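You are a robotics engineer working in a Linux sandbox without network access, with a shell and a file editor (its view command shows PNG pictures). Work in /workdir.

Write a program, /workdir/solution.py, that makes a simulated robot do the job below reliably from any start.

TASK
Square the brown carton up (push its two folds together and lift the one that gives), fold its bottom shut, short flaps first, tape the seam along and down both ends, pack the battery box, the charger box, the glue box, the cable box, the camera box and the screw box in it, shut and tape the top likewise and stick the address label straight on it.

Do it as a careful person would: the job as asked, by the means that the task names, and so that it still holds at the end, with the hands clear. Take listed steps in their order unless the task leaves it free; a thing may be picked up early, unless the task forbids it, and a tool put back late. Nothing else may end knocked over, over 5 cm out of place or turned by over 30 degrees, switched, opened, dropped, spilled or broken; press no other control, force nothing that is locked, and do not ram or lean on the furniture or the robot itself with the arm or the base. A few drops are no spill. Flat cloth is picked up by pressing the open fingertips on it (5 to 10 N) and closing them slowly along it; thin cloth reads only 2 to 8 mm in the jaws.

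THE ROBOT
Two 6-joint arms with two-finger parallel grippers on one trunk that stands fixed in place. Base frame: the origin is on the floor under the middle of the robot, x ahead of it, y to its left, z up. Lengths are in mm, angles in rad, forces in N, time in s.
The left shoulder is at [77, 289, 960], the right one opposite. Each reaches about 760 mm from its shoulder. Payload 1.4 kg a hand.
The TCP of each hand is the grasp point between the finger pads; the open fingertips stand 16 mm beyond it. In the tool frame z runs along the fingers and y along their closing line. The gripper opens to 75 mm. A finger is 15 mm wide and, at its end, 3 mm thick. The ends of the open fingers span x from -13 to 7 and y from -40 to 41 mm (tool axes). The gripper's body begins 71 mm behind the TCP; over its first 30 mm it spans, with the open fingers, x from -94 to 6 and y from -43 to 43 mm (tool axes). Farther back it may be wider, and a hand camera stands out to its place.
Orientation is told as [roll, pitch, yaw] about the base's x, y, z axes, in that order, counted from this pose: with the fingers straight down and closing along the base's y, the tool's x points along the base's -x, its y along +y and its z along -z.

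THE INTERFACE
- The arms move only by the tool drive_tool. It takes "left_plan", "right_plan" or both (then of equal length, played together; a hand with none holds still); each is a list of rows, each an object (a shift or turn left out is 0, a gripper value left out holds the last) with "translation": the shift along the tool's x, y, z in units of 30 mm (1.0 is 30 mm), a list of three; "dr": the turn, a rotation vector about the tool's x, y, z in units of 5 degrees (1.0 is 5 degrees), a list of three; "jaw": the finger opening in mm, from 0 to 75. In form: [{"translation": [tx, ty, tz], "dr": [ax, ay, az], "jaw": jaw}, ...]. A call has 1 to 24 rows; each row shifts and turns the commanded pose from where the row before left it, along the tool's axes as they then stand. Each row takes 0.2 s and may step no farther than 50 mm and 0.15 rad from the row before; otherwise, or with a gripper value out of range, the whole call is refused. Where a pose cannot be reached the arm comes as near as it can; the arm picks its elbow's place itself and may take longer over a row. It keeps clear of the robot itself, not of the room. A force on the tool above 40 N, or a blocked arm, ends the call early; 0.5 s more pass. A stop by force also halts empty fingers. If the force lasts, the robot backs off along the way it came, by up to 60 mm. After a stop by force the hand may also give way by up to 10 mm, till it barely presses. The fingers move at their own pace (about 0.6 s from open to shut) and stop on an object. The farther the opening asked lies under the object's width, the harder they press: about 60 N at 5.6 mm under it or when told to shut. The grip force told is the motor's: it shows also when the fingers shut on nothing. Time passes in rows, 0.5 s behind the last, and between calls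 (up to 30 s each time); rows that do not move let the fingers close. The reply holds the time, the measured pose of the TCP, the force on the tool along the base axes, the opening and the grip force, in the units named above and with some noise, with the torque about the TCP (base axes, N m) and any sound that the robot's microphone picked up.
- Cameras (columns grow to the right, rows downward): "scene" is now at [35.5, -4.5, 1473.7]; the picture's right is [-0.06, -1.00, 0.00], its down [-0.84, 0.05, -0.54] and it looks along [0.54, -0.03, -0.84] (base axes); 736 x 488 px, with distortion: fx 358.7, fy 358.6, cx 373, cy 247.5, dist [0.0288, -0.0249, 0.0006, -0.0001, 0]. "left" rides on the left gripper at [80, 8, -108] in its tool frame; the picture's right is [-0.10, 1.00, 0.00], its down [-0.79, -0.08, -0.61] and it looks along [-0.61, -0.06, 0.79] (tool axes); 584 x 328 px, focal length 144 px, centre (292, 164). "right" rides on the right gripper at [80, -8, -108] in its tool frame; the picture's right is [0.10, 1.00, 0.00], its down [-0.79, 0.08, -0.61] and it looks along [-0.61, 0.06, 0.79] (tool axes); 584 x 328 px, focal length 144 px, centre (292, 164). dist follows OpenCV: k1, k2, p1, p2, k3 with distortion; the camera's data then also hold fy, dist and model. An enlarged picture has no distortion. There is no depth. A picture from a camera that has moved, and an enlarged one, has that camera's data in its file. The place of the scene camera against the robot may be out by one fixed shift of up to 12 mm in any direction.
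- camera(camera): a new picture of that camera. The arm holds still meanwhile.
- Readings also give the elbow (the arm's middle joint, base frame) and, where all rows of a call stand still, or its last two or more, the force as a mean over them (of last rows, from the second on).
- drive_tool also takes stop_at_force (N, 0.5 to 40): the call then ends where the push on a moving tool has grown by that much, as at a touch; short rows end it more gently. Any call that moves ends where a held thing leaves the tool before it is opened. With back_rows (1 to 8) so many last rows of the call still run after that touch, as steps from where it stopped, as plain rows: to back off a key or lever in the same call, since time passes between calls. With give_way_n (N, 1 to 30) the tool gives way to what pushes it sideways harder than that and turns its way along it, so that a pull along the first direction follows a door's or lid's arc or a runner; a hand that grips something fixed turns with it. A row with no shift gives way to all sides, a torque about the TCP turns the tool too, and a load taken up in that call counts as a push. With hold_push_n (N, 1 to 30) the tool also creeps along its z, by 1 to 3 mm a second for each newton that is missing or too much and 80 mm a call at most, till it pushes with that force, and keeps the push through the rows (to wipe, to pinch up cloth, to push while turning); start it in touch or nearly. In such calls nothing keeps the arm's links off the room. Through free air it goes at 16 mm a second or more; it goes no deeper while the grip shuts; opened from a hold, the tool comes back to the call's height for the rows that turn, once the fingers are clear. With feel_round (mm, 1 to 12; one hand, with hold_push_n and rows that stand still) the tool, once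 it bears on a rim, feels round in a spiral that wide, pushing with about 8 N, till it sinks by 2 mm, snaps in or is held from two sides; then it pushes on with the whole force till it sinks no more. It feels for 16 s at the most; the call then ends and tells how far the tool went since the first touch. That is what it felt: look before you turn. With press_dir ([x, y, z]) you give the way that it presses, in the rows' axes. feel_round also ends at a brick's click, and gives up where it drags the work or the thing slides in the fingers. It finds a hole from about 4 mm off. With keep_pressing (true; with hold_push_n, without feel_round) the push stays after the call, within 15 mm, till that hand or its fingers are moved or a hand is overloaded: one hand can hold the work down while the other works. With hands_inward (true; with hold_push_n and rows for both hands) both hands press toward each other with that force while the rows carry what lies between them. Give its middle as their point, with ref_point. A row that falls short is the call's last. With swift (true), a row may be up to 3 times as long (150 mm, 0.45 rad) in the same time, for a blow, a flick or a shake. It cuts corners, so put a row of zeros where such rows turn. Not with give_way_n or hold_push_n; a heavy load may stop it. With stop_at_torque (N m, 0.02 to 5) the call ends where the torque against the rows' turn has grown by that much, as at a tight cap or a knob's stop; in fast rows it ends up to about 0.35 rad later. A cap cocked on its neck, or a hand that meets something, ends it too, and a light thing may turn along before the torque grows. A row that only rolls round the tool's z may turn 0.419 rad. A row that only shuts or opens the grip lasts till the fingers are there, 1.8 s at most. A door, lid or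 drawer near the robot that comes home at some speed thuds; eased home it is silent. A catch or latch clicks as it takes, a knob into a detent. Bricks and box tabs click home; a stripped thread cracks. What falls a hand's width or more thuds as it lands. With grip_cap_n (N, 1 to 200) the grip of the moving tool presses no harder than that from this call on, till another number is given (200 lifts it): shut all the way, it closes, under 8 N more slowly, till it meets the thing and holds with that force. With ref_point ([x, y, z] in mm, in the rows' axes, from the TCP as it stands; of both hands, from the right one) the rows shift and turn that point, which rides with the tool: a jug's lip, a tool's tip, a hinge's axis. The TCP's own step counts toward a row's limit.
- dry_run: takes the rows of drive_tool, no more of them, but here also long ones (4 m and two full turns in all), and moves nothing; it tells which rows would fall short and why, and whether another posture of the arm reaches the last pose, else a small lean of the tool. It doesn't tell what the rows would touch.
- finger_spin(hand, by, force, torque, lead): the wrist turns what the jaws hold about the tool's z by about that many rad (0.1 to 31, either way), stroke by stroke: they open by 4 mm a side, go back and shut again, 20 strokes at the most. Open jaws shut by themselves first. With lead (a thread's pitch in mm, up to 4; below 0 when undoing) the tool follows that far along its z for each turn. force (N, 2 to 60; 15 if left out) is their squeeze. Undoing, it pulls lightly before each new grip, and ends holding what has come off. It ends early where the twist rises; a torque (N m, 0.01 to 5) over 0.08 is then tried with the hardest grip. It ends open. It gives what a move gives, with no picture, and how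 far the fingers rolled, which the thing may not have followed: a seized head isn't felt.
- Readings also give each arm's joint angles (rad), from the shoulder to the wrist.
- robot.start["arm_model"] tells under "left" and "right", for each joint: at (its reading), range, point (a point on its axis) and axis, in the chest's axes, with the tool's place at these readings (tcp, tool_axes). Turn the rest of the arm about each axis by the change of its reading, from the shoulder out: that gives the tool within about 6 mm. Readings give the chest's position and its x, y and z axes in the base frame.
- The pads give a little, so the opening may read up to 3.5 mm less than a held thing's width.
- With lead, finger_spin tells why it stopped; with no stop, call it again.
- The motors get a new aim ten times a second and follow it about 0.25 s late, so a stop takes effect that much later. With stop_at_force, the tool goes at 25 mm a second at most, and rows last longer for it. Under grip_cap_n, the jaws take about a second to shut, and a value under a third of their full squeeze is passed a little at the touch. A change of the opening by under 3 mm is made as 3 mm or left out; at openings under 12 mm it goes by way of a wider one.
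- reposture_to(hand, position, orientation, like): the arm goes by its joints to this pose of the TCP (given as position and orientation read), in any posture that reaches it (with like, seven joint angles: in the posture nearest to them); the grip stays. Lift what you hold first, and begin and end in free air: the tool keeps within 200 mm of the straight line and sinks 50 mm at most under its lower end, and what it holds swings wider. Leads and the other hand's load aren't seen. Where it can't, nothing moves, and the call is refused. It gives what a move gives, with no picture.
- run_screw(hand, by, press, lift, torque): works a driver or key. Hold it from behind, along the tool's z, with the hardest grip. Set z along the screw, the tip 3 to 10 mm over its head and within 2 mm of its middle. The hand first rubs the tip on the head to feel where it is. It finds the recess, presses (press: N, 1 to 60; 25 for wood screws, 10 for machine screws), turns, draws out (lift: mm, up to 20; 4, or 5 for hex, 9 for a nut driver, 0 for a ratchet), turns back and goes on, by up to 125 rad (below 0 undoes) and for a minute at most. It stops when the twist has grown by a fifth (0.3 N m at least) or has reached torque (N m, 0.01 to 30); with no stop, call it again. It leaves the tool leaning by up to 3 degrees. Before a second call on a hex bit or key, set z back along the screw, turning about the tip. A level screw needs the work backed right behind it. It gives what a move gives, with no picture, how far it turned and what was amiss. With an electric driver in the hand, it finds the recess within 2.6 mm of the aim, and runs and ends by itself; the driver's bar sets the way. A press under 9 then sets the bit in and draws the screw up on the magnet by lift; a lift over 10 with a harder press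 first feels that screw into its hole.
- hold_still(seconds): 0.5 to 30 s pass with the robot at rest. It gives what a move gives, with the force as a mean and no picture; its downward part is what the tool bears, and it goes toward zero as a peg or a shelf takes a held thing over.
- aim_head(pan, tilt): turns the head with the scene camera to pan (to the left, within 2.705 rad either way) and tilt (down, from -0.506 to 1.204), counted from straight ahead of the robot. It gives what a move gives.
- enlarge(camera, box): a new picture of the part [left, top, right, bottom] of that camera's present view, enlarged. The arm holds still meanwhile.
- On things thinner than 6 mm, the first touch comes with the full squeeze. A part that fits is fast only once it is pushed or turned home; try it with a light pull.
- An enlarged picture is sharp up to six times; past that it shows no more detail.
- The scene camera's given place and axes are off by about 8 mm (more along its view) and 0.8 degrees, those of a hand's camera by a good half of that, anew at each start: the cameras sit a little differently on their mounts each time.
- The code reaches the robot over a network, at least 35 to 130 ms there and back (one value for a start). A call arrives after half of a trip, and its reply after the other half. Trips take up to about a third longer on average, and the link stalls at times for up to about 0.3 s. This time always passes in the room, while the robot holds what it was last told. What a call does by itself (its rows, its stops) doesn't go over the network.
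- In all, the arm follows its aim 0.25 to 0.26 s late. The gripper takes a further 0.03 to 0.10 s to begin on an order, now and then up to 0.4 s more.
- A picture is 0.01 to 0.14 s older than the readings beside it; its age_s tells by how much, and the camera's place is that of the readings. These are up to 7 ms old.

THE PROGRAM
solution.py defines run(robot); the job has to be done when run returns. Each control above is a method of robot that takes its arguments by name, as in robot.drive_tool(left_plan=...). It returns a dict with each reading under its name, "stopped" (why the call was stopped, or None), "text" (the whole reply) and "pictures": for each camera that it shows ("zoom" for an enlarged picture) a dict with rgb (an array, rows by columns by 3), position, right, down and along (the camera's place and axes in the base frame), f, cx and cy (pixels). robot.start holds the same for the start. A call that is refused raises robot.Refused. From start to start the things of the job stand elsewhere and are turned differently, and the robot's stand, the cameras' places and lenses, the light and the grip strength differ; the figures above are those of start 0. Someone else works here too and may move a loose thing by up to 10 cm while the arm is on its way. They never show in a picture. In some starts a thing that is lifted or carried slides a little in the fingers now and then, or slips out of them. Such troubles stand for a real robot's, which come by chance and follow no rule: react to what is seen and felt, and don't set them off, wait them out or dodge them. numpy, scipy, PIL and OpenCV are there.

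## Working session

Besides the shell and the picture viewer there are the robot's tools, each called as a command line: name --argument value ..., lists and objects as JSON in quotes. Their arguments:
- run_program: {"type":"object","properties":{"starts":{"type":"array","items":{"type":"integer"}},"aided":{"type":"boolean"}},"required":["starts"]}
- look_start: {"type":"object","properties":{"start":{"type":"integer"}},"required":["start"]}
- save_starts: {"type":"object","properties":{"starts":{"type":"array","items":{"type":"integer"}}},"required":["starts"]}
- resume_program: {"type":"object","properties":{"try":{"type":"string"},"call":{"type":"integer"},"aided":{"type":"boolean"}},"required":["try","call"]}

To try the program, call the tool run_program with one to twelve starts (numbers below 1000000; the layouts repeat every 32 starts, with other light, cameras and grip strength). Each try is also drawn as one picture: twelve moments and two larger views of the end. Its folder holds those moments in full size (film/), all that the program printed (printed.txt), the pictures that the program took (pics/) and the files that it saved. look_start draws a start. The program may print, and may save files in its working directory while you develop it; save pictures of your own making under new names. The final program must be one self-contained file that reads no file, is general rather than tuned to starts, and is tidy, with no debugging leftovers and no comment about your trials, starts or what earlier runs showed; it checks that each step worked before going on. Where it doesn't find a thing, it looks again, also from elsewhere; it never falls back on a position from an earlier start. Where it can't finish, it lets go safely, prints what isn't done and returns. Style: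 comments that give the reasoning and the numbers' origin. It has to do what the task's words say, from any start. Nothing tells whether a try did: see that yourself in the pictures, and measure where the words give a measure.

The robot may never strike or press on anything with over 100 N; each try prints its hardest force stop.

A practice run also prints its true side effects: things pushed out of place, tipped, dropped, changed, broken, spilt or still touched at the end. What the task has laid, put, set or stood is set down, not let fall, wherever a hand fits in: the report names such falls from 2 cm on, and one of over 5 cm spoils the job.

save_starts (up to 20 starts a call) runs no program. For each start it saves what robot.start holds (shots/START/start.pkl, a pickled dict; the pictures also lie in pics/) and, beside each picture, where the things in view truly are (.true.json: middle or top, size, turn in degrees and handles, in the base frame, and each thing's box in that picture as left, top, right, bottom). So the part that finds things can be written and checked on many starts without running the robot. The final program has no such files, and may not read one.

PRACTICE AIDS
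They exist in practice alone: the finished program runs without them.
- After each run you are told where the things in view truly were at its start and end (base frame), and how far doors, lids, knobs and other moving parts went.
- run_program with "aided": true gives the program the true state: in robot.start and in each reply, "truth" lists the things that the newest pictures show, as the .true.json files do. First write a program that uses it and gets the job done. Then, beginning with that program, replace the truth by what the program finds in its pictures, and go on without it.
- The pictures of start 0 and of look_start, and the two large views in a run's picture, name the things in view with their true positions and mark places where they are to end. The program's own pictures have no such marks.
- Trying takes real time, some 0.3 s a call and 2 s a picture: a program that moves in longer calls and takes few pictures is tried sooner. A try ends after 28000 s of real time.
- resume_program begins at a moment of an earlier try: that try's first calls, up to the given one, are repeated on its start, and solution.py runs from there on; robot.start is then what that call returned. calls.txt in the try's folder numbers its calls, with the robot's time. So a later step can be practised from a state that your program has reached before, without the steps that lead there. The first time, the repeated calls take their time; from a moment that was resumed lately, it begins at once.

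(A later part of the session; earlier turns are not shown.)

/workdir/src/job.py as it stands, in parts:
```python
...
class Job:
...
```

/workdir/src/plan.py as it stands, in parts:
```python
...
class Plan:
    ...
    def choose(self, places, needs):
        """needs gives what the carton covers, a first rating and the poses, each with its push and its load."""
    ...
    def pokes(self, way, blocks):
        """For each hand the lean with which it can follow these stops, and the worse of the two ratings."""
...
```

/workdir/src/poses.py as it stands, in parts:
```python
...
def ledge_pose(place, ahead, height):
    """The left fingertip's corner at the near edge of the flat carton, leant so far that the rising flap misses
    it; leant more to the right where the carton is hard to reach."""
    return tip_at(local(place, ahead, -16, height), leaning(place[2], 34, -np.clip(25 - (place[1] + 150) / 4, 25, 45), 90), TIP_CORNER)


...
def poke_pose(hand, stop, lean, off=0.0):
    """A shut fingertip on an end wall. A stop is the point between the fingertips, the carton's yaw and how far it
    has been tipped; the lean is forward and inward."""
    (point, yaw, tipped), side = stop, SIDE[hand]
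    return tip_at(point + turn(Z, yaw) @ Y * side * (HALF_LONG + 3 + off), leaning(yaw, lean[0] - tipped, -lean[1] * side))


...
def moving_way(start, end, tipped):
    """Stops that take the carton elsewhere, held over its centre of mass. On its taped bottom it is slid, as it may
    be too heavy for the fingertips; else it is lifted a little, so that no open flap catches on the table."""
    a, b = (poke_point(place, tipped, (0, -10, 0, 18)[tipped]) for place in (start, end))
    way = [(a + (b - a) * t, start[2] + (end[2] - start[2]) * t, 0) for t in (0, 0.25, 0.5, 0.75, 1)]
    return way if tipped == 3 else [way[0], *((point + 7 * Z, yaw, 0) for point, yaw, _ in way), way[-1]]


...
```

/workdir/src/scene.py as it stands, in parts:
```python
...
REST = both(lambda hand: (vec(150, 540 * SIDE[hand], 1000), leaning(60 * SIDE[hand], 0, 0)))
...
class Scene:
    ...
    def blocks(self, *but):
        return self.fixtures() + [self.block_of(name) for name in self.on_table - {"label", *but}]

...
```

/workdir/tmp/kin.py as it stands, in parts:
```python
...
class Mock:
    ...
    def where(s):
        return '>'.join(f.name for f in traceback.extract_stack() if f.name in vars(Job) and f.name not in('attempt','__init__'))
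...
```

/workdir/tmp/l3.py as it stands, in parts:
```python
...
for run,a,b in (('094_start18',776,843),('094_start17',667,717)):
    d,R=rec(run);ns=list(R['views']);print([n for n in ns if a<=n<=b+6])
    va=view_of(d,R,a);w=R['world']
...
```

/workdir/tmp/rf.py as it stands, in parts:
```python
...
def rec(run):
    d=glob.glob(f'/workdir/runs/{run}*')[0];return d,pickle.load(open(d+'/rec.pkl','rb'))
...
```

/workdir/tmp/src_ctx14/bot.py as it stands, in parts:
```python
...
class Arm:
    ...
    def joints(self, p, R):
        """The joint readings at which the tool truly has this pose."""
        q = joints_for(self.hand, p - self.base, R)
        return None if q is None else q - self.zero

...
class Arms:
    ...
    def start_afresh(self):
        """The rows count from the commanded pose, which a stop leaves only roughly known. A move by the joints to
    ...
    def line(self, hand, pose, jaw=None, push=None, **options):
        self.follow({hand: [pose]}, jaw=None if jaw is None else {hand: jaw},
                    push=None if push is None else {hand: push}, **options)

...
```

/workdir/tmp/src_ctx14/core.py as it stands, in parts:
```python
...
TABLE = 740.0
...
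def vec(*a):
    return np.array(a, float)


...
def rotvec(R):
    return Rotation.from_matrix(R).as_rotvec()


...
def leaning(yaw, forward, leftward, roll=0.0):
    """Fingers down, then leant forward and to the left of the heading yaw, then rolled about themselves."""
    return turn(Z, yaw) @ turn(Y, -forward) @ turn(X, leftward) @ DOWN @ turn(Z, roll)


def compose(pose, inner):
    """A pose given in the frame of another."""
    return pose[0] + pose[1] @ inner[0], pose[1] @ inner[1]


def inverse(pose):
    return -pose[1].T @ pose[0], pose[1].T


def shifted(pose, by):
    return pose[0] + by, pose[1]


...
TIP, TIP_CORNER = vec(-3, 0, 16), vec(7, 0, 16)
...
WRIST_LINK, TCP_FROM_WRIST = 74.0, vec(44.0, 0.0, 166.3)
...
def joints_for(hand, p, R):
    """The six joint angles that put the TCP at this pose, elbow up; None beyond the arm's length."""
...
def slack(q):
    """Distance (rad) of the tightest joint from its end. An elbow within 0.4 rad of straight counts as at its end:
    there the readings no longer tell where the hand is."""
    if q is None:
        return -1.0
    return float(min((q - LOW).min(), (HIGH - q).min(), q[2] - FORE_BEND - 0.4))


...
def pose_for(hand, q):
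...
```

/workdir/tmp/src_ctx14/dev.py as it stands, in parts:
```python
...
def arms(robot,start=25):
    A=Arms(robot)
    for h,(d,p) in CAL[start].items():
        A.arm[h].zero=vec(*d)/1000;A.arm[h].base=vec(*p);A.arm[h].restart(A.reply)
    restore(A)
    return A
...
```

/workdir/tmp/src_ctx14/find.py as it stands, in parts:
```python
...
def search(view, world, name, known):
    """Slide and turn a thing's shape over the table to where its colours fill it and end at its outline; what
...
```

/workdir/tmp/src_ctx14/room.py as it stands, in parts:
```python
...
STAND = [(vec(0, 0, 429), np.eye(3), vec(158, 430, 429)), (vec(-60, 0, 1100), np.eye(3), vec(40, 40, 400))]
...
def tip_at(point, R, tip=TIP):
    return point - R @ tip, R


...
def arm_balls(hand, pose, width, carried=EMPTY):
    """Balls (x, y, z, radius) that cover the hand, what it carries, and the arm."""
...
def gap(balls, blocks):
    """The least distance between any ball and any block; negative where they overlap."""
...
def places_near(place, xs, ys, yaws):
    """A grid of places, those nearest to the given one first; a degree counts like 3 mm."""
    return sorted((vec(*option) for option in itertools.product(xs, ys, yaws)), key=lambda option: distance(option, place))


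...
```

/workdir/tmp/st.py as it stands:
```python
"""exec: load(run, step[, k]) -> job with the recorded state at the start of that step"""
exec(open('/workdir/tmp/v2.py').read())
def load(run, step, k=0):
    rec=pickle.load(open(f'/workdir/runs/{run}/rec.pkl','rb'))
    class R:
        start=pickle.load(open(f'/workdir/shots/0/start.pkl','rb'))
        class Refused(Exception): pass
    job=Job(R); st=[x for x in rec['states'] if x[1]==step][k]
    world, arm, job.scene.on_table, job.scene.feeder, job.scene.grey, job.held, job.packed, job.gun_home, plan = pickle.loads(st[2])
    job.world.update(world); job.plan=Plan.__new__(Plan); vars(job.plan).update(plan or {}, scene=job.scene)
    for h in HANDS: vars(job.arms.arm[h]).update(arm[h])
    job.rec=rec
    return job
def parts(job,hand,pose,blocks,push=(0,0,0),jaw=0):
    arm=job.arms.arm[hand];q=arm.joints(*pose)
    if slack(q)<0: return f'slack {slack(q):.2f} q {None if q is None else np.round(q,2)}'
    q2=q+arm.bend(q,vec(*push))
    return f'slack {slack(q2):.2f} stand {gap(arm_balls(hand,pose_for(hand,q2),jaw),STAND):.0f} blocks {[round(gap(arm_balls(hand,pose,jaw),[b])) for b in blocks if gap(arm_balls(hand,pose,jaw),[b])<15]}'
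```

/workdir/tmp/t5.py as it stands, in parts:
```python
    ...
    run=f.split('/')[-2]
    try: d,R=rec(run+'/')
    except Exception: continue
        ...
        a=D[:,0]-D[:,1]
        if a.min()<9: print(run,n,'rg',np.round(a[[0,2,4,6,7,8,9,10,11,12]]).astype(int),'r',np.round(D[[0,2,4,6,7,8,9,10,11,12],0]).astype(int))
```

```bash
cd /workdir && sed -i "s/rec(run+'\/')/rec(run)/; s/if a.min()<9/if np.nanmin(a)<9/" tmp/t5.py && python3 - <<'E'
s=open('/workdir/tmp/t5.py').read().replace("d,R=rec(run)","d='/workdir/runs/'+run;R=pickle.load(open(d+'/rec.pkl','rb'))")
open('/workdir/tmp/t5.py','w').write(s)
E
python3 -W ignore tmp/t5.py; grep -l ' TAPE ' runs/*/log.txt | wc -l;  grep ' TAPE ' runs/094_start16/log.txt | head -1
```

```text
072_start0 371 rg [ 1 16 14 11  8  7 13 12 18 12] r [ -2   8  10  13  15  16  11  11   7 -26]
072_start0 463 rg [ 0 16 13  9  7  6 13 13 18  3] r [ -2   8  10  14  15  16  11  12   7 -13]
072_start0 556 rg [ 0 16 14  9  8  7 13 13 18  2] r [ -3   8  10  15  15  16  11  13   7 -13]
072_start19 371 rg [ 2 19 17 14 13 12 16 14 20  4] r [  0   5   8  12  11  11  11   9   6 -11]
072_start25 365 rg [ 0 18 15 13 10  9 14 12 -1  3] r [ -2   6   9  11  13  14   7  10   0 -20]
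073_start26 96 rg [                  -3                   -7                  -25                    0                    4 -9223372036854775808 -9223372036854775808 -9223372036854775808                    0
                    1] r [                  -4                  -18                  -84                  -27                  -12 -9223372036854775808 -9223372036854775808 -9223372036854775808                    0
                    7]
073_start26 195 rg [                  -3                   -5                  -17                    1 -9223372036854775808 -9223372036854775808 -9223372036854775808 -9223372036854775808                    0
                    2] r [                   8                   -5                  -94                   -3 -9223372036854775808 -9223372036854775808 -9223372036854775808 -9223372036854775808                   10
                   19]
074_start0 96 rg [                  -3                    4                   -5                    3 -9223372036854775808 -9223372036854775808 -9223372036854775808 -9223372036854775808                   -1
                   -1] r [                   0                   -5                  -66                  -32 -9223372036854775808 -9223372036854775808 -9223372036854775808 -9223372036854775808                   -2
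                   -2]
074_start0 192 rg [                  -3                    1                  -21                    0 -9223372036854775808 -9223372036854775808 -9223372036854775808 -9223372036854775808                   -1
                   -1] r [                 -13                  -12                  -78                  -31 -9223372036854775808 -9223372036854775808 -9223372036854775808 -9223372036854775808                   -2
                   -3]
074_start0 291 rg [                  -2                  -20                  -38                    3                    2 -9223372036854775808 -9223372036854775808 -9223372036854775808                   -1
                   32] r [                 -11                  -43                   -6                 -114                  -34 -9223372036854775808 -9223372036854775808 -9223372036854775808                   -2
                   21]
075_start26 95 rg [                  -2                   -6                   -7                    7                    3 -9223372036854775808 -9223372036854775808 -9223372036854775808                    0
                   32] r [                  12                  -11                   31                    3                    4 -9223372036854775808 -9223372036854775808 -9223372036854775808                   -2
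                   33]
077_start26 97 rg [18 17 15 14 13 13 16 16  9  7] r [ 7  6  8  8  9 12 11 12  3  6]
078_start0 93 rg [ 18  17  16  12  11   9  14  15   5 -13] r [ 5  8  7 13 10 14 14  7  1 25]
080_start6 410 rg [ 1  0 -1  1  0  1 -1  0  0  1] r [  0  -3 -73 -12  -8 -10   4  -3   0   1]
080_start7 341 rg [19 17 15 13  9  6 14 14 16 15] r [ 8  7 11 12 15 19 12 13  6  9]
094_start16 334 rg [18 18 16 11  9  7 12 12 15 16] r [ 7  5 10 12 15 17 11 12  8 13]
094_start16 718 rg [18 17 14  9  6  4 12 12 18 16] r [ 5  8 10 12 15 18 12 13  9 10]
094_start16 793 rg [19 17 14  9  7  3 12 12 17 17] r [ 5  9 10 13 15 17 13 12  8 11]
094_start2 340 rg [19 18 16 13 11  8 12 12 16 17] r [ 7  7  9 12 14 18 12 13  9 13]
094_start2 684 rg [19 18 15 12  8  5 13 13 17 16] r [ 6  8 10 12 16 16 11 13  6  8]
27
[334  597]  TAPE True [18. 18. 18. 17. 16. 14. 11.  9.  7. 12. 12. 15. 16.]
```

```bash
cd /workdir && grep -n "PLAN" runs/094_start20/log.txt | cut -c1-150; grep -n -B4 "robot's body" runs/094_start20/log.txt | grep -v 'EXC\|^--' | cut -c1-175 | head -42; sed -n 944,990p runs/094_start20/log.txt | cut -c1-200 | grep -v 'EXC' | tail -n 32
```

```text
37:[ 42   76] PLAN [400. -50.   0.] [ 430. -105.   44.] [400. -50.   0.] [ 425. -280.  -16.] table [  243. -1000.   863.   329.] board [ 711.  -350.5 
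235-[201  366] > square_once
236-[201  366]  > hold_ledge
237-[202  372]   m24 l:[541 162 833] lag[-270 -425  -63] P[0 0 0] w0 
238-[205  377]   m15 l:[ 273 -261  772] lag[0 0 1] P[0 0 0] w0 
251-[213  398]   m15 l:[ 270 -266  771] lag[ 1  2 -1] P[0 0 0] w0 
252-[214  398]   FIT carton 0.44 [214] [ 421.5 -291.   -12.7    2.     0.     0.     0.     0.     0.     0.     0.     0.     0. ] | true inside [377.0, -273.0, 828.0] -103.0
253-[215  398]   FIT carton 0.87 [215] [ 420.8 -282.7  -13.2    2.     0.     0.     0.     0.     0.     0.     0.     0.     0. ] | true inside [377.0, -273.0, 828.0] -103.0
254-[218  401]   m2 l:[ 269 -267  760] lag[0 0 0] P[0 0 0] w0 
257-[218  401] > back_off
258-[219  402]  m3 l:[ 269 -267  760] lag[0 0 0] P[0 0 0] w0 r:[ 151 -544  985] lag[0 0 0] P[0 0 0] w0 
259-[222  404]  m6 l:[ 264 -269  762] lag[0 0 0] P[0 0 0] w0 
264-[225  414] > square_once
265-[225  414]  > hold_ledge
266-[226  420]   m24 l:[540 161 829] lag[-269 -425  -59] P[0 0 0] w0 
267-[229  425]   m15 l:[ 269 -263  768] lag[0 0 0] P[0 0 0] w0 
277-[235  437] > square_once
278-[235  437]  > hold_ledge
279-[236  443]   m24 l:[545 161 835] lag[-274 -424  -65] P[0 0 0] w0 
280-[239  448]   m15 l:[ 271 -264  771] lag[0 0 1] P[0 0 0] w0 
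290-[245  460] > square_once
291-[245  460]  > hold_ledge
292-[246  466]   m24 l:[545 159 836] lag[-274 -423  -66] P[0 0 0] w0 
293-[249  471]   m15 l:[ 270 -265  771] lag[-1  0  0] P[0 0 0] w0 
960-[845 1520]    m5 l:[ 277 -141  818] lag[-1  7 -7] P[ 5 -7  0] w0 r:[ 450 -313  814] lag[-1  5 -3] P[-6  5  0] w0 
961-[846 1522]    m5 l:[ 254 -180  819] lag[-1  7 -8] P[ 5 -7  0] w0 r:[ 430 -349  814] lag[-3  2 -3] P[-6  5  0] w0 
962-[847 1523]    m4 l:[ 252 -174  810] lag[1 1 1] P[0 0 0] w0 r:[ 431 -352  811] lag[-4  5 -1] P[0 0 0] w0 
963-[850 1526]    m5 l:[ 233 -151  807] lag[0 0 0] P[0 0 0] w0 r:[ 455 -378  809] lag[0 0 0] P[0 0 0] w0 
[839 1512]    m1 l:[333  -4 812] lag[-1  2 -2] P[0 0 0] w0 r:[ 526 -204  808] lag[1 0 2] P[0 0 0] w0 
[840 1512]    m1 l:[335   0 810] lag[-2 -2  0] P[0 0 0] w0 r:[ 529 -203  812] lag[-2 -1 -2] P[0 0 0] w0 
[841 1514]    m3 l:[344 -10 811] lag[-1 -3 -1] P[0 0 0] w0 r:[ 521 -193  813] lag[-5  1 -2] P[0 0 0] w0 
[842 1515]    m4 l:[349 -15 816] lag[-5  0 -6] P[ 6 -6  0] w0 r:[ 517 -191  813] lag[-2  0 -3] P[-6  6  0] w0 
[843 1517]    m5 l:[326 -58 816] lag[-4  4 -6] P[ 5 -7  0] w0 r:[ 496 -234  813] lag[-2  4 -3] P[-6  5  0] w0 
[844 1518]    m5 l:[304 -99 817] lag[-5  5 -7] P[ 5 -7  0] w0 r:[ 475 -273  813] lag[-4  4 -3] P[-6  5  0] w0 
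[845 1520]    m5 l:[ 277 -141  818] lag[-1  7 -7] P[ 5 -7  0] w0 r:[ 450 -313  814] lag[-1  5 -3] P[-6  5  0] w0 
[846 1522]    m5 l:[ 254 -180  819] lag[-1  7 -8] P[ 5 -7  0] w0 r:[ 430 -349  814] lag[-3  2 -3] P[-6  5  0] w0 
[847 1523]    m4 l:[ 252 -174  810] lag[1 1 1] P[0 0 0] w0 r:[ 431 -352  811] lag[-4  5 -1] P[0 0 0] w0 
[850 1526]    m5 l:[ 233 -151  807] lag[0 0 0] P[0 0 0] w0 r:[ 455 -378  809] lag[0 0 0] P[0 0 0] w0 
[850 1526] > back_off
[851 1527]  m3 l:[ 233 -151  807] lag[0 0 0] P[0 0 0] w0 r:[ 455 -378  809] lag[0 0 0] P[0 0 0] w0 
[852 1529]  m6 l:[ 216 -142  870] lag[-1  2  0] P[0 0 0] w0 
[853 1530]  m1 r:[ 455 -378  809] lag[0 0 0] P[0 0 0] w0 
[853 1530] > stick_label
[853 1530]  > take_label
[854 1535]   m24 l:[267 502 955] lag[-115   41   29] P[0 0 0] w0 
[855 1537]   m5 l:[150 543 982] lag[2 0 2] P[0 0 0] w0 
[856 1541]   m19 r:[ 154 -547  983] lag[-2  4  1] P[0 0 0] w0 
[857 1541]   FIT carton 0.00 [857] [ 429.9 -102.8   43.9   88.2   90.    90.    90.    90.    90.    90.    90.    90.     3. ] | true inside [336.0, -265.0, 748.0] -44.0 lw=88 lt=93 ft=90 bt=90 rt=90
[859 1542]   FIT carton 0.28 [859] [ 409.1 -175.    46.6   85.8   90.    90.    90.    90.    90.    90.    90.    90.     3. ] | true inside [336.0, -265.0, 748.0] -44.0 lw=88 lt=93 ft=90 bt=90 rt=90
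[859 1542]   FIT carton 0.26 [859] [508.3 555.   -0.4  90.   90.   90.   90.   90.   90.   90.   90.   90.    3. ] | true inside [336.0, -265.0, 748.0] -44.0 lw=88 lt=93 ft=90 bt=90 rt=90 bb=90 rw=88 
[859 1542]   FIT carton 0.27 [859] [515.  554.2   0.3  90.5  90.   90.   90.   90.   90.   90.   90.   90.    3. ] | true inside [336.0, -265.0, 748.0] -44.0 lw=88 lt=93 ft=90 bt=90 rt=90 bb=90 rw=88 
[859 1542]   FIT carton 0.18 [859] [523.8 545.1   7.5  96.9  90.   90.   90.   90.   90.   90.   90.   90.    3. ] | true inside [336.0, -265.0, 748.0] -44.0 lw=88 lt=93 ft=90 bt=90 rt=90 bb=90 rw=88 
[859 1542]   FIT carton 0.06 [859] [520.4 603.3  73.2  87.5  90.   90.   90.   90.   90.   90.   90.   90.    3. ] | true inside [336.0, -265.0, 748.0] -44.0 lw=88 lt=93 ft=90 bt=90 rt=90 bb=90 rw=88 
[859 1542]   FIT carton 0.20 [859] [526.8 629.8  89.3  84.2  90.   90.   90.   90.   90.   90.   90.   90.    3. ] | true inside [336.0, -265.0, 748.0] -44.0 lw=88 lt=93 ft=90 bt=90 rt=90 bb=90 rw=88 
[859 1542]   FIT carton 0.20 [859] [449.6 585.9  89.5  73.1  90.   90.   90.   90.   90.   90.   90.   90.    3. ] | true inside [336.0, -265.0, 748.0] -44.0 lw=88 lt=93 ft=90 bt=90 rt=90 bb=90 rw=88 
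[859 1542]   FIT carton 0.22 [859] [522.1 585.3  89.5  82.4  90.   90.   90.   90.   90.   90.   90.   90.    3. ] | true inside [336.0, -265.0, 748.0] -44.0 lw=88 lt=93 ft=90 bt=90 rt=90 bb=90 rw=88 
[860 1542]   FIT carton 0.24 [860] [ 412.6 -176.4   46.3   87.    90.    90.    90.    90.    90.    90.    90.    90.     3. ] | true inside [336.0, -265.0, 748.0] -44.0 lw=88 lt=93 ft=90 bt=90 rt=90
[860 1542] > back_off
[861 1544]  m3 l:[150 545 982] lag[ 1 -1  0] P[0 0 0] w0 r:[ 154 -549  982] lag[0 2 1] P[0 0 0] w0 
[862 1545]  m1 l:[150 545 982] lag[ 1 -1  0] P[0 0 0] w0 
```

```bash
cd /workdir && cat src/find.py; grep -n "meet the robot" runs/094_start20/calls.txt | cut -c1-250 | head -3; sed -n '203,204p' runs/094_start20/calls.txt | cut -c1-400
```

```text
# ---------------------------------------------------------------- finding things that may be anywhere

CELL = 3.0
# The table is 700 deep; its last part lies in the wall's shadow and holds nothing.
TABLE_USED = 620.0
GRID = np.stack(np.meshgrid(np.arange(120, 1100, CELL), np.arange(-1000, 650, CELL), 0.0, indexing="ij"), -1)[:, :, 0]


def from_above(view, world, image, height):
    """The image as it would look from straight above, if all in it lay at this height."""
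    return np.nan_to_num(lookup(image.astype(np.float32), view.pixels(GRID + height * Z, world)))


def paint(canvas, corners, grow=0):
    """Fill the convex hull of corners (column, row), grown by so many cells."""
    hull = cv2.convexHull(np.round(corners).astype(np.int32))
    cv2.fillConvexPoly(canvas, hull, 1)
    if grow:
        cv2.polylines(canvas, [hull], True, 1, 2 * grow)


def patches(mask, least):
    """The cells of each patch of at least so many square mm, the largest first."""
    count, number, stats, _ = cv2.connectedComponentsWithStats(mask.astype(np.uint8))
    areas = stats[:, cv2.CC_STAT_AREA] * CELL ** 2
    return [GRID[number == k][:, :2] for k in sorted(range(1, count), key=lambda k: -areas[k]) if areas[k] > least]


def find_table(view, world):
    """Near right and far left corner. The table stands square to the robot and is bluer than floor and wall."""
    warmth = cv2.GaussianBlur(view.tint[..., 0] - view.tint[..., 1], (0, 0), 1)
    mask = from_above(view, world, (warmth < 0.045) & (view.light > 0.6), TABLE) > 0.5
    found = patches(cv2.morphologyEx(mask.astype(np.uint8), cv2.MORPH_OPEN, np.ones((11, 11))), 250 ** 2)
    if not found:
        raise Failed("the table is not in sight")
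    x, y = np.vstack(found).T
    near = np.percentile([x[y == line].min() for line in np.unique(y)], 30)
    spans = np.array([(y[x == line].min(), y[x == line].max()) for line in np.unique(x)])
    return np.array([(near, np.percentile(spans[:, 0], 30)), (near + TABLE_USED, np.percentile(spans[:, 1], 60))])


def find_board(view, world):
    """Middle (x, y) and yaw of the instruction board's foot: the longest side of the white patch that faces the robot."""
    on_it = np.all((GRID[..., :2] > world["table"][0]) & (GRID[..., :2] < world["table"][1]), axis=2)
    white = on_it & (from_above(view, world, view.likeliest("white"), TABLE) > 0.4)
    found = patches(cv2.morphologyEx(white.astype(np.uint8), cv2.MORPH_CLOSE, np.ones((4, 4))), 130 ** 2)
    if not found:
        raise Failed("the instruction board is not in sight")
    hull = cv2.approxPolyDP(cv2.convexHull(found[0].astype(np.float32)), 8, True)[:, 0].astype(float)
    a, b = max(zip(hull, np.roll(hull, -1, 0)), key=lambda side: side[0][1] - side[1][1])
    return vec(*(a + b) / 2, heading(a - b) - 90)


def search(view, world, name, known):
    """Slide and turn a thing's shape over the table to where its colours fill it and end at its outline; what
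    the known things cover is left out. Gives that place and a score of at most 1."""
    def shape(yaw):
        return shape_of(name, 0, 0, yaw, *world[name][3:])

    covered = np.zeros(view.light.shape, np.uint8)
    for _, points in sum((view.shape(other, world) for other in known), []):
        corners = view.pixels(points, world)
        if np.all(np.abs(corners) < 5000):
            paint(covered, corners, 1)
    parts = shape(0)
    maps = {material: from_above(view, world, view.likeliest(material) * (1 - covered), points[:, 2].mean()) for material, points in parts}
    half = int(max(np.linalg.norm(points[:, :2], axis=1).max() for _, points in parts) / CELL) + 6
    allowed = np.all((GRID[..., :2] > world["table"][0]) & (GRID[..., :2] < world["table"][1]), axis=2)
    best = (None, -1.0)
    for yaw in range(-90, 270 if name == "gun" else 90, 5 if name == "carton" else 10):
        score = 0
        for material, image in maps.items():
            inner, outer = np.zeros((2, 2 * half + 1, 2 * half + 1), np.float32)
            for points in (points for kind, points in shape(yaw) if kind == material):
                paint(inner, points[:, 1::-1] / CELL + half)
                paint(outer, points[:, 1::-1] / CELL + half, 5)
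            rim = outer - inner
            score = score + cv2.filter2D(image, -1, inner / inner.sum() - 0.8 * rim / rim.sum()) * allowed / len(maps)
        if score.max() > best[1]:
            best = vec(*GRID[np.unravel_index(score.argmax(), score.shape)][:2], yaw), float(score.max())
    return best
203 375.1 s drive_tool
204 375.8 s reposture_to
```

```bash
cd /workdir && cat > tmp/l4.py <<'E'
exec(open('/workdir/tmp/st.py').read())
np.set_printoptions(precision=0,suppress=True,linewidth=200)
job=load('094_start20','square the carton up');arm=job.arms.arm['left']
def show(pose):
    q=arm.joints(*pose);b=arm_balls('left',pose_for('left',q),0);print('q',np.round(q,2).tolist())
    g=[[gap(x[None],[s]) for s in STAND] for x in b];k=np.argsort(np.min(g,1))[:3]
    for i in k: print('  ',i,len(b),b[i],np.array(g[i]))
    print('   arm',b[-12:][[0,4,6,8,9,11]].tolist().__repr__()[:0],np.round(b[-12:][[4,6,8,9,11]]).astype(int).tolist())
for pl in ((421,-283,-13),):
    for up in (30,18,0): show(ledge_pose(vec(*pl),-150,TABLE+up))
job=load('094_start20','stick the label on');plan=job.plan
pl=plan.choose(places_near(job.carton, range(325, 461, 15), range(-20, -261, -20), range(0, 61, 15)), plan.labelling_needs);print(pl)
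way=moving_way(job.carton,pl,3);L,m=plan.pokes(way,job.scene.blocks('carton'));print(L,m)
show(poke_pose('left',way[-1],L['left'],40))
E
python3 -W ignore tmp/l4.py
```

```text
q [1.26, 0.92, 1.62, -0.33, 1.55, -0.78]
   27 61 [ 186. -217.  871.   12.] [ 19. 260.]
   19 61 [ 190. -232.  859.   12.] [ 20. 273.]
   28 61 [ 193. -199.  850.   12.] [ 23. 254.]
   arm  [[130, 81, 1120, 50], [158, -8, 1036, 45], [187, -98, 952, 40], [205, -154, 908, 40], [217, -192, 960, 32]]
q [1.26, 0.95, 1.62, -0.35, 1.55, -0.78]
   27 61 [ 186. -217.  859.   12.] [ 16. 260.]
   58 61 [ 205. -154.  896.   40.] [ 20. 212.]
   19 61 [ 190. -232.  847.   12.] [ 20. 273.]
   arm  [[131, 76, 1114, 50], [159, -11, 1027, 45], [187, -98, 940, 40], [205, -154, 896, 40], [217, -192, 948, 32]]
q [1.26, 1.0, 1.61, -0.4, 1.55, -0.78]
   58 61 [ 205. -155.  878.   40.] [ 11. 212.]
   27 61 [ 186. -217.  841.   12.] [ 16. 260.]
   35 61 [ 187. -187.  861.   12.] [ 17. 242.]
   arm  [[133, 69, 1103, 50], [160, -14, 1012, 45], [187, -98, 922, 40], [205, -155, 878, 40], [217, -192, 930, 32]]
[ 340. -260.   45.]
{'left': (10, 36), 'right': (40, 30)} 1.1333585723334743
q [1.29, 0.5, 2.02, 0.13, 1.99, 1.91]
   15 61 [175. -88. 877.  12.] [ 14. 189.]
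   48 61 [ 101. -163.  897.   22.] [ 17. 150.]
   5 61 [ 186. -115.  862.    8.] [ 20. 211.]
   arm  [[100, 160, 1192, 50], [126, 68, 1111, 45], [152, -25, 1029, 40], [162, -58, 964, 40], [178, -114, 995, 32]]
```

```bash
cd /workdir && sed -n 60,154p src/core.py | grep -n 'def \|^[A-Z]' ; cat > tmp/x_b.py <<'E'
def probe(self):
    arms, scene = self.arms, self.scene
    arms.start_afresh(); rng = np.random.default_rng(1); out = []
    arms.line('right', REST['right'])
    arms.line('left', tip_at(vec(380, 50, 900), leaning(-30, 10, -20, 45)))
    while len(out) < 260:
        k = rng.integers(4); y = rng.uniform(-290, 150)
        if k == 0: f = lambda x, yaw=rng.uniform(-16, 16), h=rng.uniform(0, 30): ledge_pose(vec(x + 150, y, yaw), -150, TABLE + h)
        elif k == 1: f = lambda x, R=leaning(rng.uniform(0, 60), rng.uniform(-25, 76), -rng.uniform(26, 58)), h=rng.uniform(800, 900): tip_at(vec(x, y + 100, h), R)
        elif k == 2: f = lambda x, R=leaning(rng.uniform(-90, 90), rng.uniform(0, 50), rng.uniform(-15, 15)), h=rng.uniform(745, 800): tip_at(vec(x, y + 280, h), R)
        else: f = lambda x, R=leaning(rng.uniform(-60, 10), rng.uniform(50, 85), 0, rng.choice([90, -90])), h=rng.uniform(810, 860): tip_at(vec(x + 130, y + 50, h), R)
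        P = [f(x) for x in np.arange(390, 160, -10.0)]
        ok = [slack(joints_for('left', *p)) > 0.03 for p in P]; G = [gap(arm_balls('left', p, 0), STAND) for p in P]
        if min(G) > -10 or G[0] < 45: continue
        i = int(np.argmax(np.array(G) < 45)) - 1
        P = [f(x) for x in 390 - 10 * i - 3.0 * np.arange(23)]
        if min(slack(joints_for('left', *p)) for p in P) < 0.03: continue
        C = [arms.arm['left'].sent] + P
        rows = [{"translation": (p / 30).tolist(), "dr": (np.degrees(rotvec(R)) / 5).tolist(), "jaw": 0} for p, R in (compose(inverse(a), b) for a, b in zip(C, C[1:]))]
        try: t = self.robot.dry_run(left_plan=rows)['text']
        except Exception as e: t = 'X' + str(e)
        out.append((k, P, t))
    pickle.dump(out, open('probe.pkl', 'wb'))
Job.steps = lambda self: [("probe", lambda: probe(self))]
Job.return_gun = Job.free_hands = lambda self: None
E
./mk.sh src/dbg.py tmp/x_b.py
```

```text
1:def compose(pose, inner):
6:def inverse(pose):
10:def shifted(pose, by):
14:def wrap(degrees, period=360.0):
19:TIP, TIP_CORNER = vec(-3, 0, 16), vec(7, 0, 16)
21:UPPER, FORE, FORE_BEND = 264.0, math.hypot(245, 60), math.atan2(60, 245)
22:WRIST_LINK, TCP_FROM_WRIST = 74.0, vec(44.0, 0.0, 166.3)
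23:LOW = np.array([-2.583, -1.536, 0.035, -1.536, 0.035, -2.059])
24:HIGH = np.array([3.019, 2.059, 3.054, 1.536, 3.107, 2.059])
27:def joints_for(hand, p, R):
57:def slack(q):
65:def reach(hand, p, R):
69:def pose_for(hand, q):
80:def read_pose(reply, hand):
84:def read_joints(reply, hand):
88:def jacobian(hand, q):
```

run_program --starts '[20]' --aided true

```text
start 20: the program ran to its end; ended at 25 s after 264 calls; force stops 0; side effects: none; picture: runs/096_start20/film.png
truly, at the start (base frame, mm): brown carton middle [395.0, -302.0, 742.0], turned -9.0 degrees; battery box middle [323.0, -38.0, 749.0], turned -24.0 degrees; brown carton inside top [389.0, -346.0, 828.0], turned -9.0 degrees; charger box middle [346.0, 79.0, 757.0], turned -108.0 degrees; glue box middle [499.0, 49.0, 753.0], turned -120.0 degrees; cable box middle [452.0, -96.0, 752.0], turned 103.0 degrees; camera box middle [543.0, -86.0, 751.0], turned -55.0 degrees; screw box middle [578.0, 164.0, 750.0], turned -51.0 degrees; address label middle [633.0, -51.0, 815.0], turned -83.0 degrees; brown carton left wall middle [361.0, -297.0, 749.0], turned to 2.0 degrees (shut 90.0, open 0.0); brown carton left top flap middle [375.0, -208.0, 749.0], turned to 0.0 degrees (shut 90.0, open 0.0); brown carton left bottom flap middle [347.0, -385.0, 749.0], turned to 0.0 degrees (shut 90.0, open 0.0); brown carton front top flap middle [410.0, -209.0, 742.0], turned to 0.0 degrees (shut 90.0, open 0.0); brown carton front bottom flap middle [381.0, -395.0, 742.0], turned to 0.0 degrees (shut 90.0, open 0.0); brown carton back wall middle [563.0, -328.0, 752.0], turned to 178.0 degrees (shut 90.0, open 0.0); brown carton back top flap middle [578.0, -235.0, 752.0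], turned to 0.0 degrees (shut 90.0, open 0.0)
truly, at the end (base frame, mm): brown carton middle [395.0, -302.0, 742.0], turned -9.0 degrees; battery box middle [323.0, -38.0, 749.0], turned -24.0 degrees; brown carton inside top [389.0, -346.0, 828.0], turned -9.0 degrees; charger box middle [346.0, 79.0, 757.0], turned -108.0 degrees; glue box middle [499.0, 49.0, 753.0], turned -120.0 degrees; cable box middle [452.0, -96.0, 752.0], turned 103.0 degrees; camera box middle [543.0, -86.0, 751.0], turned -55.0 degrees; screw box middle [578.0, 164.0, 750.0], turned -51.0 degrees; address label middle [633.0, -51.0, 815.0], turned -83.0 degrees; brown carton left top flap middle [375.0, -208.0, 749.0], turned to 0.0 degrees (shut 90.0, open 0.0); brown carton front top flap middle [410.0, -209.0, 742.0], turned to 0.0 degrees (shut 90.0, open 0.0); label feeder middle [659.0, -48.0, 777.0], turned -83.0 degrees; brown carton left bottom flap middle [347.0, -385.0, 749.0], turned to 0.0 degrees (shut 90.0, open 0.0); brown carton front bottom flap middle [381.0, -395.0, 742.0], turned to 0.0 degrees (shut 90.0, open 0.0); brown carton back top flap middle [578.0, -235.0, 752.0], turned to 0.0 degrees (shut 90.0, open 0.0); brown carton left wall middle [361.0, -297.0, 749.0], turned to 2.0 degrees (shut 90.0, open 0.0)
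truly, parts that move: brown carton left wall turns from 90 (shut) to 0 (open) degrees: 2 at the start, 2 to 2 on the way, 2 at the end; brown carton left top flap turns from 90 (shut) to 0 (open) degrees: 0 at the start, 0 to 0 on the way, 0 at the end; brown carton left bottom flap turns from 90 (shut) to 0 (open) degrees: 0 at the start, 0 to 0 on the way, 0 at the end; brown carton front top flap turns from 90 (shut) to 0 (open) degrees: 0 at the start, 0 to 0 on the way, 0 at the end; brown carton front bottom flap turns from 90 (shut) to 0 (open) degrees: 0 at the start, 0 to 0 on the way, 0 at the end; brown carton back wall turns from 90 (shut) to 0 (open) degrees: 178 at the start, 178 to 178 on the way, 178 at the end; brown carton back top flap turns from 90 (shut) to 0 (open) degrees: 0 at the start, 0 to 0 on the way, 0 at the end
The parcel is packed, taped and labelled.
```

```bash
cd /workdir && cat > tmp/b2.py <<'E'
exec(open('/workdir/tmp/v2.py').read())
import re
D=pickle.load(open('/workdir/runs/096_start20/probe.pkl','rb'))
print(D[0][2][:600]);print(D[1][2][:300])
E
python3 -W ignore tmp/b2.py
```

```text
left hand would fall short: row 18, 19, 20, 21, 22, 23 (row 18: the arm would meet the robot's body; short by 4.0 mm and 0.0 rad; no clear posture reaches the last pose from here; it does with the tool turned by [-0.227, 0.07, -0.122] rad about the base axes)
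every row is in reach
```

```bash
cd /workdir && cat > tmp/b2.py <<'E'
exec(open('/workdir/tmp/v2.py').read())
import re
np.set_printoptions(precision=0,suppress=True,linewidth=200)
D=pickle.load(open('/workdir/runs/096_start20/probe.pkl','rb'));S=[]
for k,P,t in D:
    m=re.search(r"\(row (\d+): the arm would meet the robot's body; short by ([\d.]+)",t)
    if m:
        r=int(m[1]);p=shifted(P[r-1],min(float(m[2]),3)*X)
    elif 'every' in t: r=99;p=P[-1]
    else: print(t[:100]);continue
    b=arm_balls('left',p,0);g=np.array([gap(x[None],STAND) for x in b]);i=g.argmin()
    S.append((k,r,p,g[i],i,b[i]))
pickle.dump(S,open('/workdir/tmp/S.pkl','wb'))
for k in range(4):
    print(k,'hit',np.percentile([s[3] for s in S if s[0]==k and s[1]<99] or [0],[0,10,50,90,100]),sum(s[0]==k and s[1]<99 for s in S),'free',np.percentile([s[3] for s in S if s[0]==k and s[1]==99] or [0],[0,50,100]),sum(s[0]==k and s[1]==99 for s in S))
for s in sorted([s for s in S if s[1]<99],key=lambda s:-s[3])[:25]: print(s[0],s[1],round(s[3]),s[4],s[5],'tip',s[2][0]+s[2][1]@TIP,'wrist',s[2][0]-s[2][1]@TCP_FROM_WRIST)
E
python3 -W ignore tmp/b2.py
```

```text
0 hit [-2.  5. 14. 25. 30.] 80 free [-4.  2.  7.] 38
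1 hit [-0.  3.  6.  9. 35.] 31 free [-2.  9. 23.] 10
2 hit [-11.  -8.   5.  28.  36.] 70 free [-14.  -3.  22.] 14
3 hit [ 8.  8. 10. 11. 12.] 13 free [-2.  8. 15.] 4
2 9 36 20 [196. 179. 887.  12.] tip [229. 172. 782.] wrist [226. 220. 963.]
2 8 36 48 [216. 171. 820.  22.] tip [232.  20. 794.] wrist [225. 124. 950.]
1 8 35 15 [203. 287. 871.  12.] tip [242. 221. 806.] wrist [211. 342. 945.]
2 9 35 46 [194. 453. 871.  10.] tip [219. 408. 750.] wrist [240. 406. 935.]
2 10 34 48 [195. 416. 899.  22.] tip [236. 322. 784.] wrist [217. 298. 968.]
2 10 34 20 [192. 280. 888.  12.] tip [236. 278. 787.] wrist [214. 319. 968.]
2 8 32 20 [200. -21. 871.  12.] tip [232.   5. 768.] wrist [227.   1. 955.]
0 7 30 27 [ 200. -171.  861.   12.] tip [ 280. -227.  766.] wrist [ 220. -108.  897.]
0 9 30 27 [ 200. -232.  862.   12.] tip [ 283. -283.  767.] wrist [ 215. -168.  898.]
0 10 29 27 [ 198. -189.  869.   12.] tip [ 281. -241.  774.] wrist [ 214. -126.  905.]
2 9 29 16 [197. 373. 868.  12.] tip [229. 347. 766.] wrist [227. 357. 953.]
2 11 28 16 [190. 329. 883.  12.] tip [243. 329. 786.] wrist [202. 289. 964.]
0 10 28 27 [ 197. -156.  868.   12.] tip [ 281. -203.  772.] wrist [213. -94. 907.]
2 8 28 20 [198.  95. 864.  12.] tip [222.  78. 758.] wrist [236. 140. 933.]
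0 10 28 58 [ 219. -101.  889.   40.] tip [ 281. -219.  758.] wrist [ 219. -101.  889.]
2 11 28 48 [207. 238. 867.  22.] tip [213. 355. 766.] wrist [256. 339. 948.]
0 10 27 27 [ 195. -172.  871.   12.] tip [ 280. -218.  775.] wrist [ 209. -109.  909.]
0 10 26 27 [ 195. -167.  869.   12.] tip [ 281. -211.  773.] wrist [ 208. -105.  908.]
0 9 26 27 [ 194. -158.  870.   12.] tip [ 284. -188.  772.] wrist [203. -98. 915.]
2 10 25 48 [205. 247. 865.  22.] tip [236. 111. 800.] wrist [214. 167. 977.]
0 10 25 58 [ 219. -137.  879.   40.] tip [ 281. -255.  748.] wrist [ 219. -137.  879.]
0 12 24 27 [ 192. -169.  870.   12.] tip [ 285. -181.  771.] wrist [ 193. -112.  918.]
0 12 24 27 [192.  82. 868.  12.] tip [286.  70. 770.] wrist [198. 134. 921.]
0 12 23 28 [193.  15. 856.  12.] tip [286. -11. 772.] wrist [191.  44. 924.]
0 12 23 27 [ 192. -169.  865.   12.] tip [ 285. -185.  767.] wrist [ 195. -111.  913.]
```

```bash
cd /workdir && cat > tmp/b3.py <<'E'
exec(open('/workdir/tmp/v2.py').read())
from scipy.optimize import least_squares
np.set_printoptions(precision=0,suppress=True,linewidth=200)
S=pickle.load(open('/workdir/tmp/S.pkl','rb'));hit=np.array([s[1]<99 for s in S])
P=np.array([s[2][0] for s in S]);R=np.array([s[2][1] for s in S]);A=np.array([arm_balls('left',s[2],0)[-8:] for s in S])
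def dist(c,x0,z0):
    b=np.stack([c[...,0]-x0,np.abs(c[...,1])-430,c[...,2]-z0],-1);return np.linalg.norm(np.maximum(b,0),axis=-1)+np.minimum(b.max(-1),0)
def G(v,all=False):
    B=v[3:].reshape(-1,4);c=P[:,None]+np.einsum('nij,kj->nki',R,B[:,:3]);g=np.hstack([dist(c,v[0],v[1])-B[:,3],dist(A[...,:3],v[0],v[1])-A[...,3]-v[2]])
    return g if all else g.min(1)
def res(v,v0):
    g=G(v);return np.r_[np.where(hit,g,np.minimum(g,0)),(v-v0)*0.02,(v[:2]-v0[:2])*0.5]
rng=np.random.default_rng(0)
for K in (3,4,5,6):
    best=None
    for t in range(25):
        v0=np.r_[158,858,0,(np.array([(-44,0,-100,60),(80,0,-110,30),(-20,0,-30,25),(-44,35,-85,30),(-44,-35,-85,30),(-44,0,-150,40)])[:K]+rng.normal(0,14,(K,4))).ravel()]
        r=least_squares(res,v0,args=(v0,),loss='soft_l1',f_scale=2,max_nfev=60)
        if best is None or r.cost<best.cost: best=r
    v=best.x;g=G(v);print(K,round(best.cost),v[:3],v[3:].reshape(-1,4).tolist().__len__(),np.round(v[3:].reshape(-1,4)).astype(int).tolist(),'hit',np.percentile(g[hit],[0,5,50,95,100]),'free',g[~hit].min().round(),np.bincount(G(v,True)[hit].argmin(1)))
E
OMP_NUM_THREADS=1 python3 -W ignore tmp/b3.py
```

```text
3 290 [167. 854.   3.] 3 [[-88, -22, -69, 31], [84, 10, -117, 15], [-16, 0, -46, 62]] hit [-10.  -3.   0.   3.   6.] free -12.0 [75 79 27  0  0  0  0 10  3]
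4 262 [166. 854.   3.] 4 [[1, 50, -59, 11], [84, 10, -118, 15], [0, -53, -58, 8], [-90, -26, -71, 26]] hit [-10.  -2.   0.   3.   6.] free -12.0 [ 6 80 18 77  0  0  0  0 10  3]
5 260 [167. 855.   3.] 5 [[-59, 11, -108, 37], [84, 10, -118, 14], [0, -53, -58, 8], [2, 52, -60, 9], [-87, -58, -66, 3]] hit [-10.  -2.   0.   3.   6.] free -12.0 [ 0 80 18  6 77  0  0  0  0 10  3]
6 259 [167. 855.   3.] 6 [[-29, 10, -115, 38], [84, 10, -118, 14], [0, -52, -58, 8], [2, 51, -60, 9], [-87, -56, -66, 5], [-80, 15, -127, 28]] hit [-10.  -2.   0.   3.   6.] free -12.0 [ 0 80 18  6 77  0  0  0  0  0 10  3]
```

```bash
cd /workdir && cat >> tmp/b3.py <<'E'
E
python3 - <<'E'
s=open('/workdir/tmp/b3.py').read().split("def G(")[0]+'''
for extra in ([],[(x,y,-62,8) for x in (-86,0) for y in (-54,54)]):
  for W in (0,75):
    B=np.array([arm_balls('left',s[2],W,np.array(extra).reshape(-1,4)) for s in S])
    def G(v): return (dist(B[...,:3],v[0],v[1])-B[...,3]).min(1)
    r=least_squares(lambda v:np.where(hit,G(v),np.minimum(G(v),0)),[160,858],loss='soft_l1');g=G(r.x)
    print(len(extra),W,r.x,round(r.cost),'hit',np.percentile(g[hit],[0,5,50,95,100]),'free',g[~hit].min().round())
'''
open('/workdir/tmp/b4.py','w').write(s)
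E
python3 -W ignore tmp/b4.py
```

```text
0 0 [168. 851.] 1529 hit [-19. -13.   1.  22.  31.] free -13.0
0 75 [168. 850.] 1258 hit [-18. -12.   1.  16.  22.] free -12.0
4 0 [166. 847.] 519 hit [-16.  -9.   0.   9.  16.] free -10.0
4 75 [166. 846.] 538 hit [-16.  -9.   0.   9.  17.] free -10.0
```

```bash
cd /workdir && python3 - <<'E'
s=open('/workdir/tmp/b3.py').read().split("def G(")[0]+'''
for ex in ([(0,52,-59,r1),(0,-52,-59,r1),(-87,-56,-66,r2),(-87,y2,-66,r2)] for r1,r2,y2 in ((17,12,0),(17,12,56),(15,9,0),(15,9,30),(12,7,30))):
    B=np.array([arm_balls('left',s[2],0,np.array(ex).reshape(-1,4)) for s in S])
    def G(v): return (dist(B[...,:3],v[0],v[1])-B[...,3]).min(1)
    for v in ([158,858],[162,854]):
      g=G(v);print(ex[0][3],ex[3],v,'hit',np.percentile(g[hit],[0,5,50,95,100]),'free',g[~hit].min().round())
'''
open('/workdir/tmp/b4.py','w').write(s)
E
python3 -W ignore tmp/b4.py
```

```text
17 (-87, 0, -66, 12) [158, 858] hit [-11.  -6.   2.  11.  13.] free -14.0
17 (-87, 0, -66, 12) [162, 854] hit [-13.  -9.  -2.   9.  12.] free -11.0
17 (-87, 56, -66, 12) [158, 858] hit [-11.  -6.   2.  11.  13.] free -14.0
17 (-87, 56, -66, 12) [162, 854] hit [-13.  -9.  -2.   9.  12.] free -11.0
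15 (-87, 0, -66, 9) [158, 858] hit [-11.  -6.   4.  11.  13.] free -14.0
15 (-87, 0, -66, 9) [162, 854] hit [-13.  -9.   0.   9.  12.] free -11.0
15 (-87, 30, -66, 9) [158, 858] hit [-11.  -6.   4.  11.  13.] free -14.0
15 (-87, 30, -66, 9) [162, 854] hit [-13.  -9.   0.   9.  12.] free -11.0
12 (-87, 30, -66, 7) [158, 858] hit [-11.  -6.   6.  11.  13.] free -14.0
12 (-87, 30, -66, 7) [162, 854] hit [-13.  -9.   2.   9.  12.] free -11.0
```

```bash
cd /workdir && cp -r src tmp/src_ctx15 && grep -n 'STAND' src/*.py | cut -c1-170 && cat tmp/ed.py && cat tmp/kin.py | head -70
```

```text
src/plan.py:148:        end, blocks = self.squaring, self.fixtures + STAND
src/room.py:10:STAND = [(vec(0, 0, 429), np.eye(3), vec(158, 430, 429)), (vec(-60, 0, 1100), np.eye(3), vec(40, 40, 400))]
src/scene.py:161:        return min(slack(q) / 0.1, gap(arm_balls(hand, pose_for(hand, q), jaw), STAND) / 12,
src/scene.py:172:        blocks, width = self.blocks(*but) + STAND + [TABLE_TOP], max(arms.width(hand), jaw or 0)
def sub(f,a,b,n=1):
    s=open(f'/workdir/src/{f}.py').read();assert s.count(a)==n,(f,a,s.count(a));open(f'/workdir/src/{f}.py','w').write(s.replace(a,b))
def between(f,a,b,new):
    s=open(f'/workdir/src/{f}.py').read();i=s.index(a);j=s.index(b,i+1);open(f'/workdir/src/{f}.py','w').write(s[:i]+new+s[j:])
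"""kinematic mock of the whole job: kin.py [-v] N.."""
exec(open('/workdir/tmp/v2.py').read())
import copy,traceback
from scipy.spatial.transform import Rotation as Rot
VERB='-v' in sys.argv
class Mock:
    class Refused(Exception): pass
    def __init__(s,n):
        s.start=pickle.load(open(f'/workdir/shots/{n%32}/start.pkl','rb'))
        s.r=dict(s.start);s.n=0;s.rows=0;s.pics=0;s.worst={}
        s.P={h:read_pose(s.start,h) for h in HANDS}
    def note(s,key,val):
        k=(s.step,key)
        if val<s.worst.get(k,(1e9,))[0]: s.worst[k]=(val,s.where())
    def where(s):
        return '>'.join(f.name for f in traceback.extract_stack() if f.name in vars(Job) and f.name not in('attempt','__init__'))
    def drive_tool(s,left_plan=None,right_plan=None,**k):
        s.n+=1;r=dict(s.r);job=s.job;s.rows+=len(left_plan or right_plan)
        for h,pl in (('left',left_plan),('right',right_plan)):
            if not pl: continue
            assert len(pl)<=24
            p,R=s.P[h]
            for i,row in enumerate(pl):
                t=np.array(row.get('translation',[0,0,0]))*30;d=np.radians(np.array(row.get('dr',[0,0,0]))*5)
                assert np.linalg.norm(t)<=50 and np.linalg.norm(d)<=.15,(t,d)
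                p=p+R@t;R=R@from_rotvec(d)
                if 'jaw' in row:
                    r[h+'_width']=row['jaw']
                    fr=[f for f in sys._current_frames().values()][0]
                    while fr and fr.f_code.co_name!='take': fr=fr.f_back
                    if row['jaw']==0 and fr and hand_for(fr.f_locals['name'])==h: r[h+'_width']=fr.f_locals['width']-2
                s.note(h+' reach',reach(h,p,R)*100)
                s.note(h+' stand',gap(arm_balls(h,(p,R),0),STAND))
            s.P[h]=(p,R)
            a=job.arms.arm[h];q=joints_for(h,p,R)
            q=a.q
            pp,RR=pose_for(h,q)
            r[h+'_joint angles']=list(np.insert(q,2,0))
            r[h+'_position']=list(pp);r[h+'_orientation']=list(Rot.from_matrix(RR@DOWN.T).as_euler('xyz'))
        r["sound"]="rip";s.r=r;return r
    def reposture_to(s,**k): return s.r
    def hold_still(s,seconds): s.rows+=seconds*5;return s.r
def mock_job(n,W):
    rob=Mock(n);rob.step='';job=Job(rob);rob.job=job;sc=job.scene
    def pic(*a,**k): rob.pics+=1
    def survey():
        sc.rest();job.world.update(copy.deepcopy({k:v for k,v in W.items() if k not in ERRORS}));sc.on_table={'carton','gun','label',*BOXES};sc.feeder=job.world['label'][:3]
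        for hand in HANDS:
            mirror=vec(SIDE[hand],1,SIDE[hand],SIDE[hand])
            for (x,y,z),lean in SURVEY: sc.go(hand,tip_at(vec(x,y if hand=='left' else -y-80,z),leaning(*mirror*lean)))
            sc.rest(hand)
    sc.survey=survey;sc.look=sc.look_closer=sc.aim=sc.see_carton=pic;sc.sees_tape=sc.sees_inside=lambda top:True;sc.locate=lambda *a,**k:True
    play=job.arms.play
    def checked(paths,**k):
        A=job.arms;wh=rob.where()
        for i in range(len(next(iter(paths.values())))):
            B={h:arm_balls(h,paths[h][i] if h in paths else A.goal(h),A.width(h),A.arm[h].carried) for h in HANDS}
            rob.note('arms',gap_between(*(np.delete(B[h],range(len(B[h])-12-len(A.arm[h].carried),len(B[h])-12),0) for h in HANDS))-25)
            for h in paths:
                if 'take_label' not in wh: rob.note(h+' fixtures',gap(B[h],sc.fixtures()))
                for name in sc.on_table-{'carton','label'}:
                    if not wh.endswith('take') and not wh.endswith('put'): rob.note(h+' '+name,gap(B[h],[sc.block_of(name)]))
                if 'carton' in sc.on_table and sys._getframe(1).f_code.co_name=='go' and not sys._getframe(1).f_locals['but']: rob.note(h+' carton',gap(B[h],[sc.block_of('carton')]))
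        play(paths,**k)
    job.arms.play=checked
    for nm in ("put","slide_flat","carry"):
        def wrapf(f,nm):
            def g(*a):
                if VERB: print('    ',nm,*([job.held[a[0]][0],job.world[job.held[a[0]][0]],'->',a[1]] if nm=='put' else a if nm=="slide_flat" else ()))
                rob.counts[nm]=rob.counts.get(nm,0)+1
```

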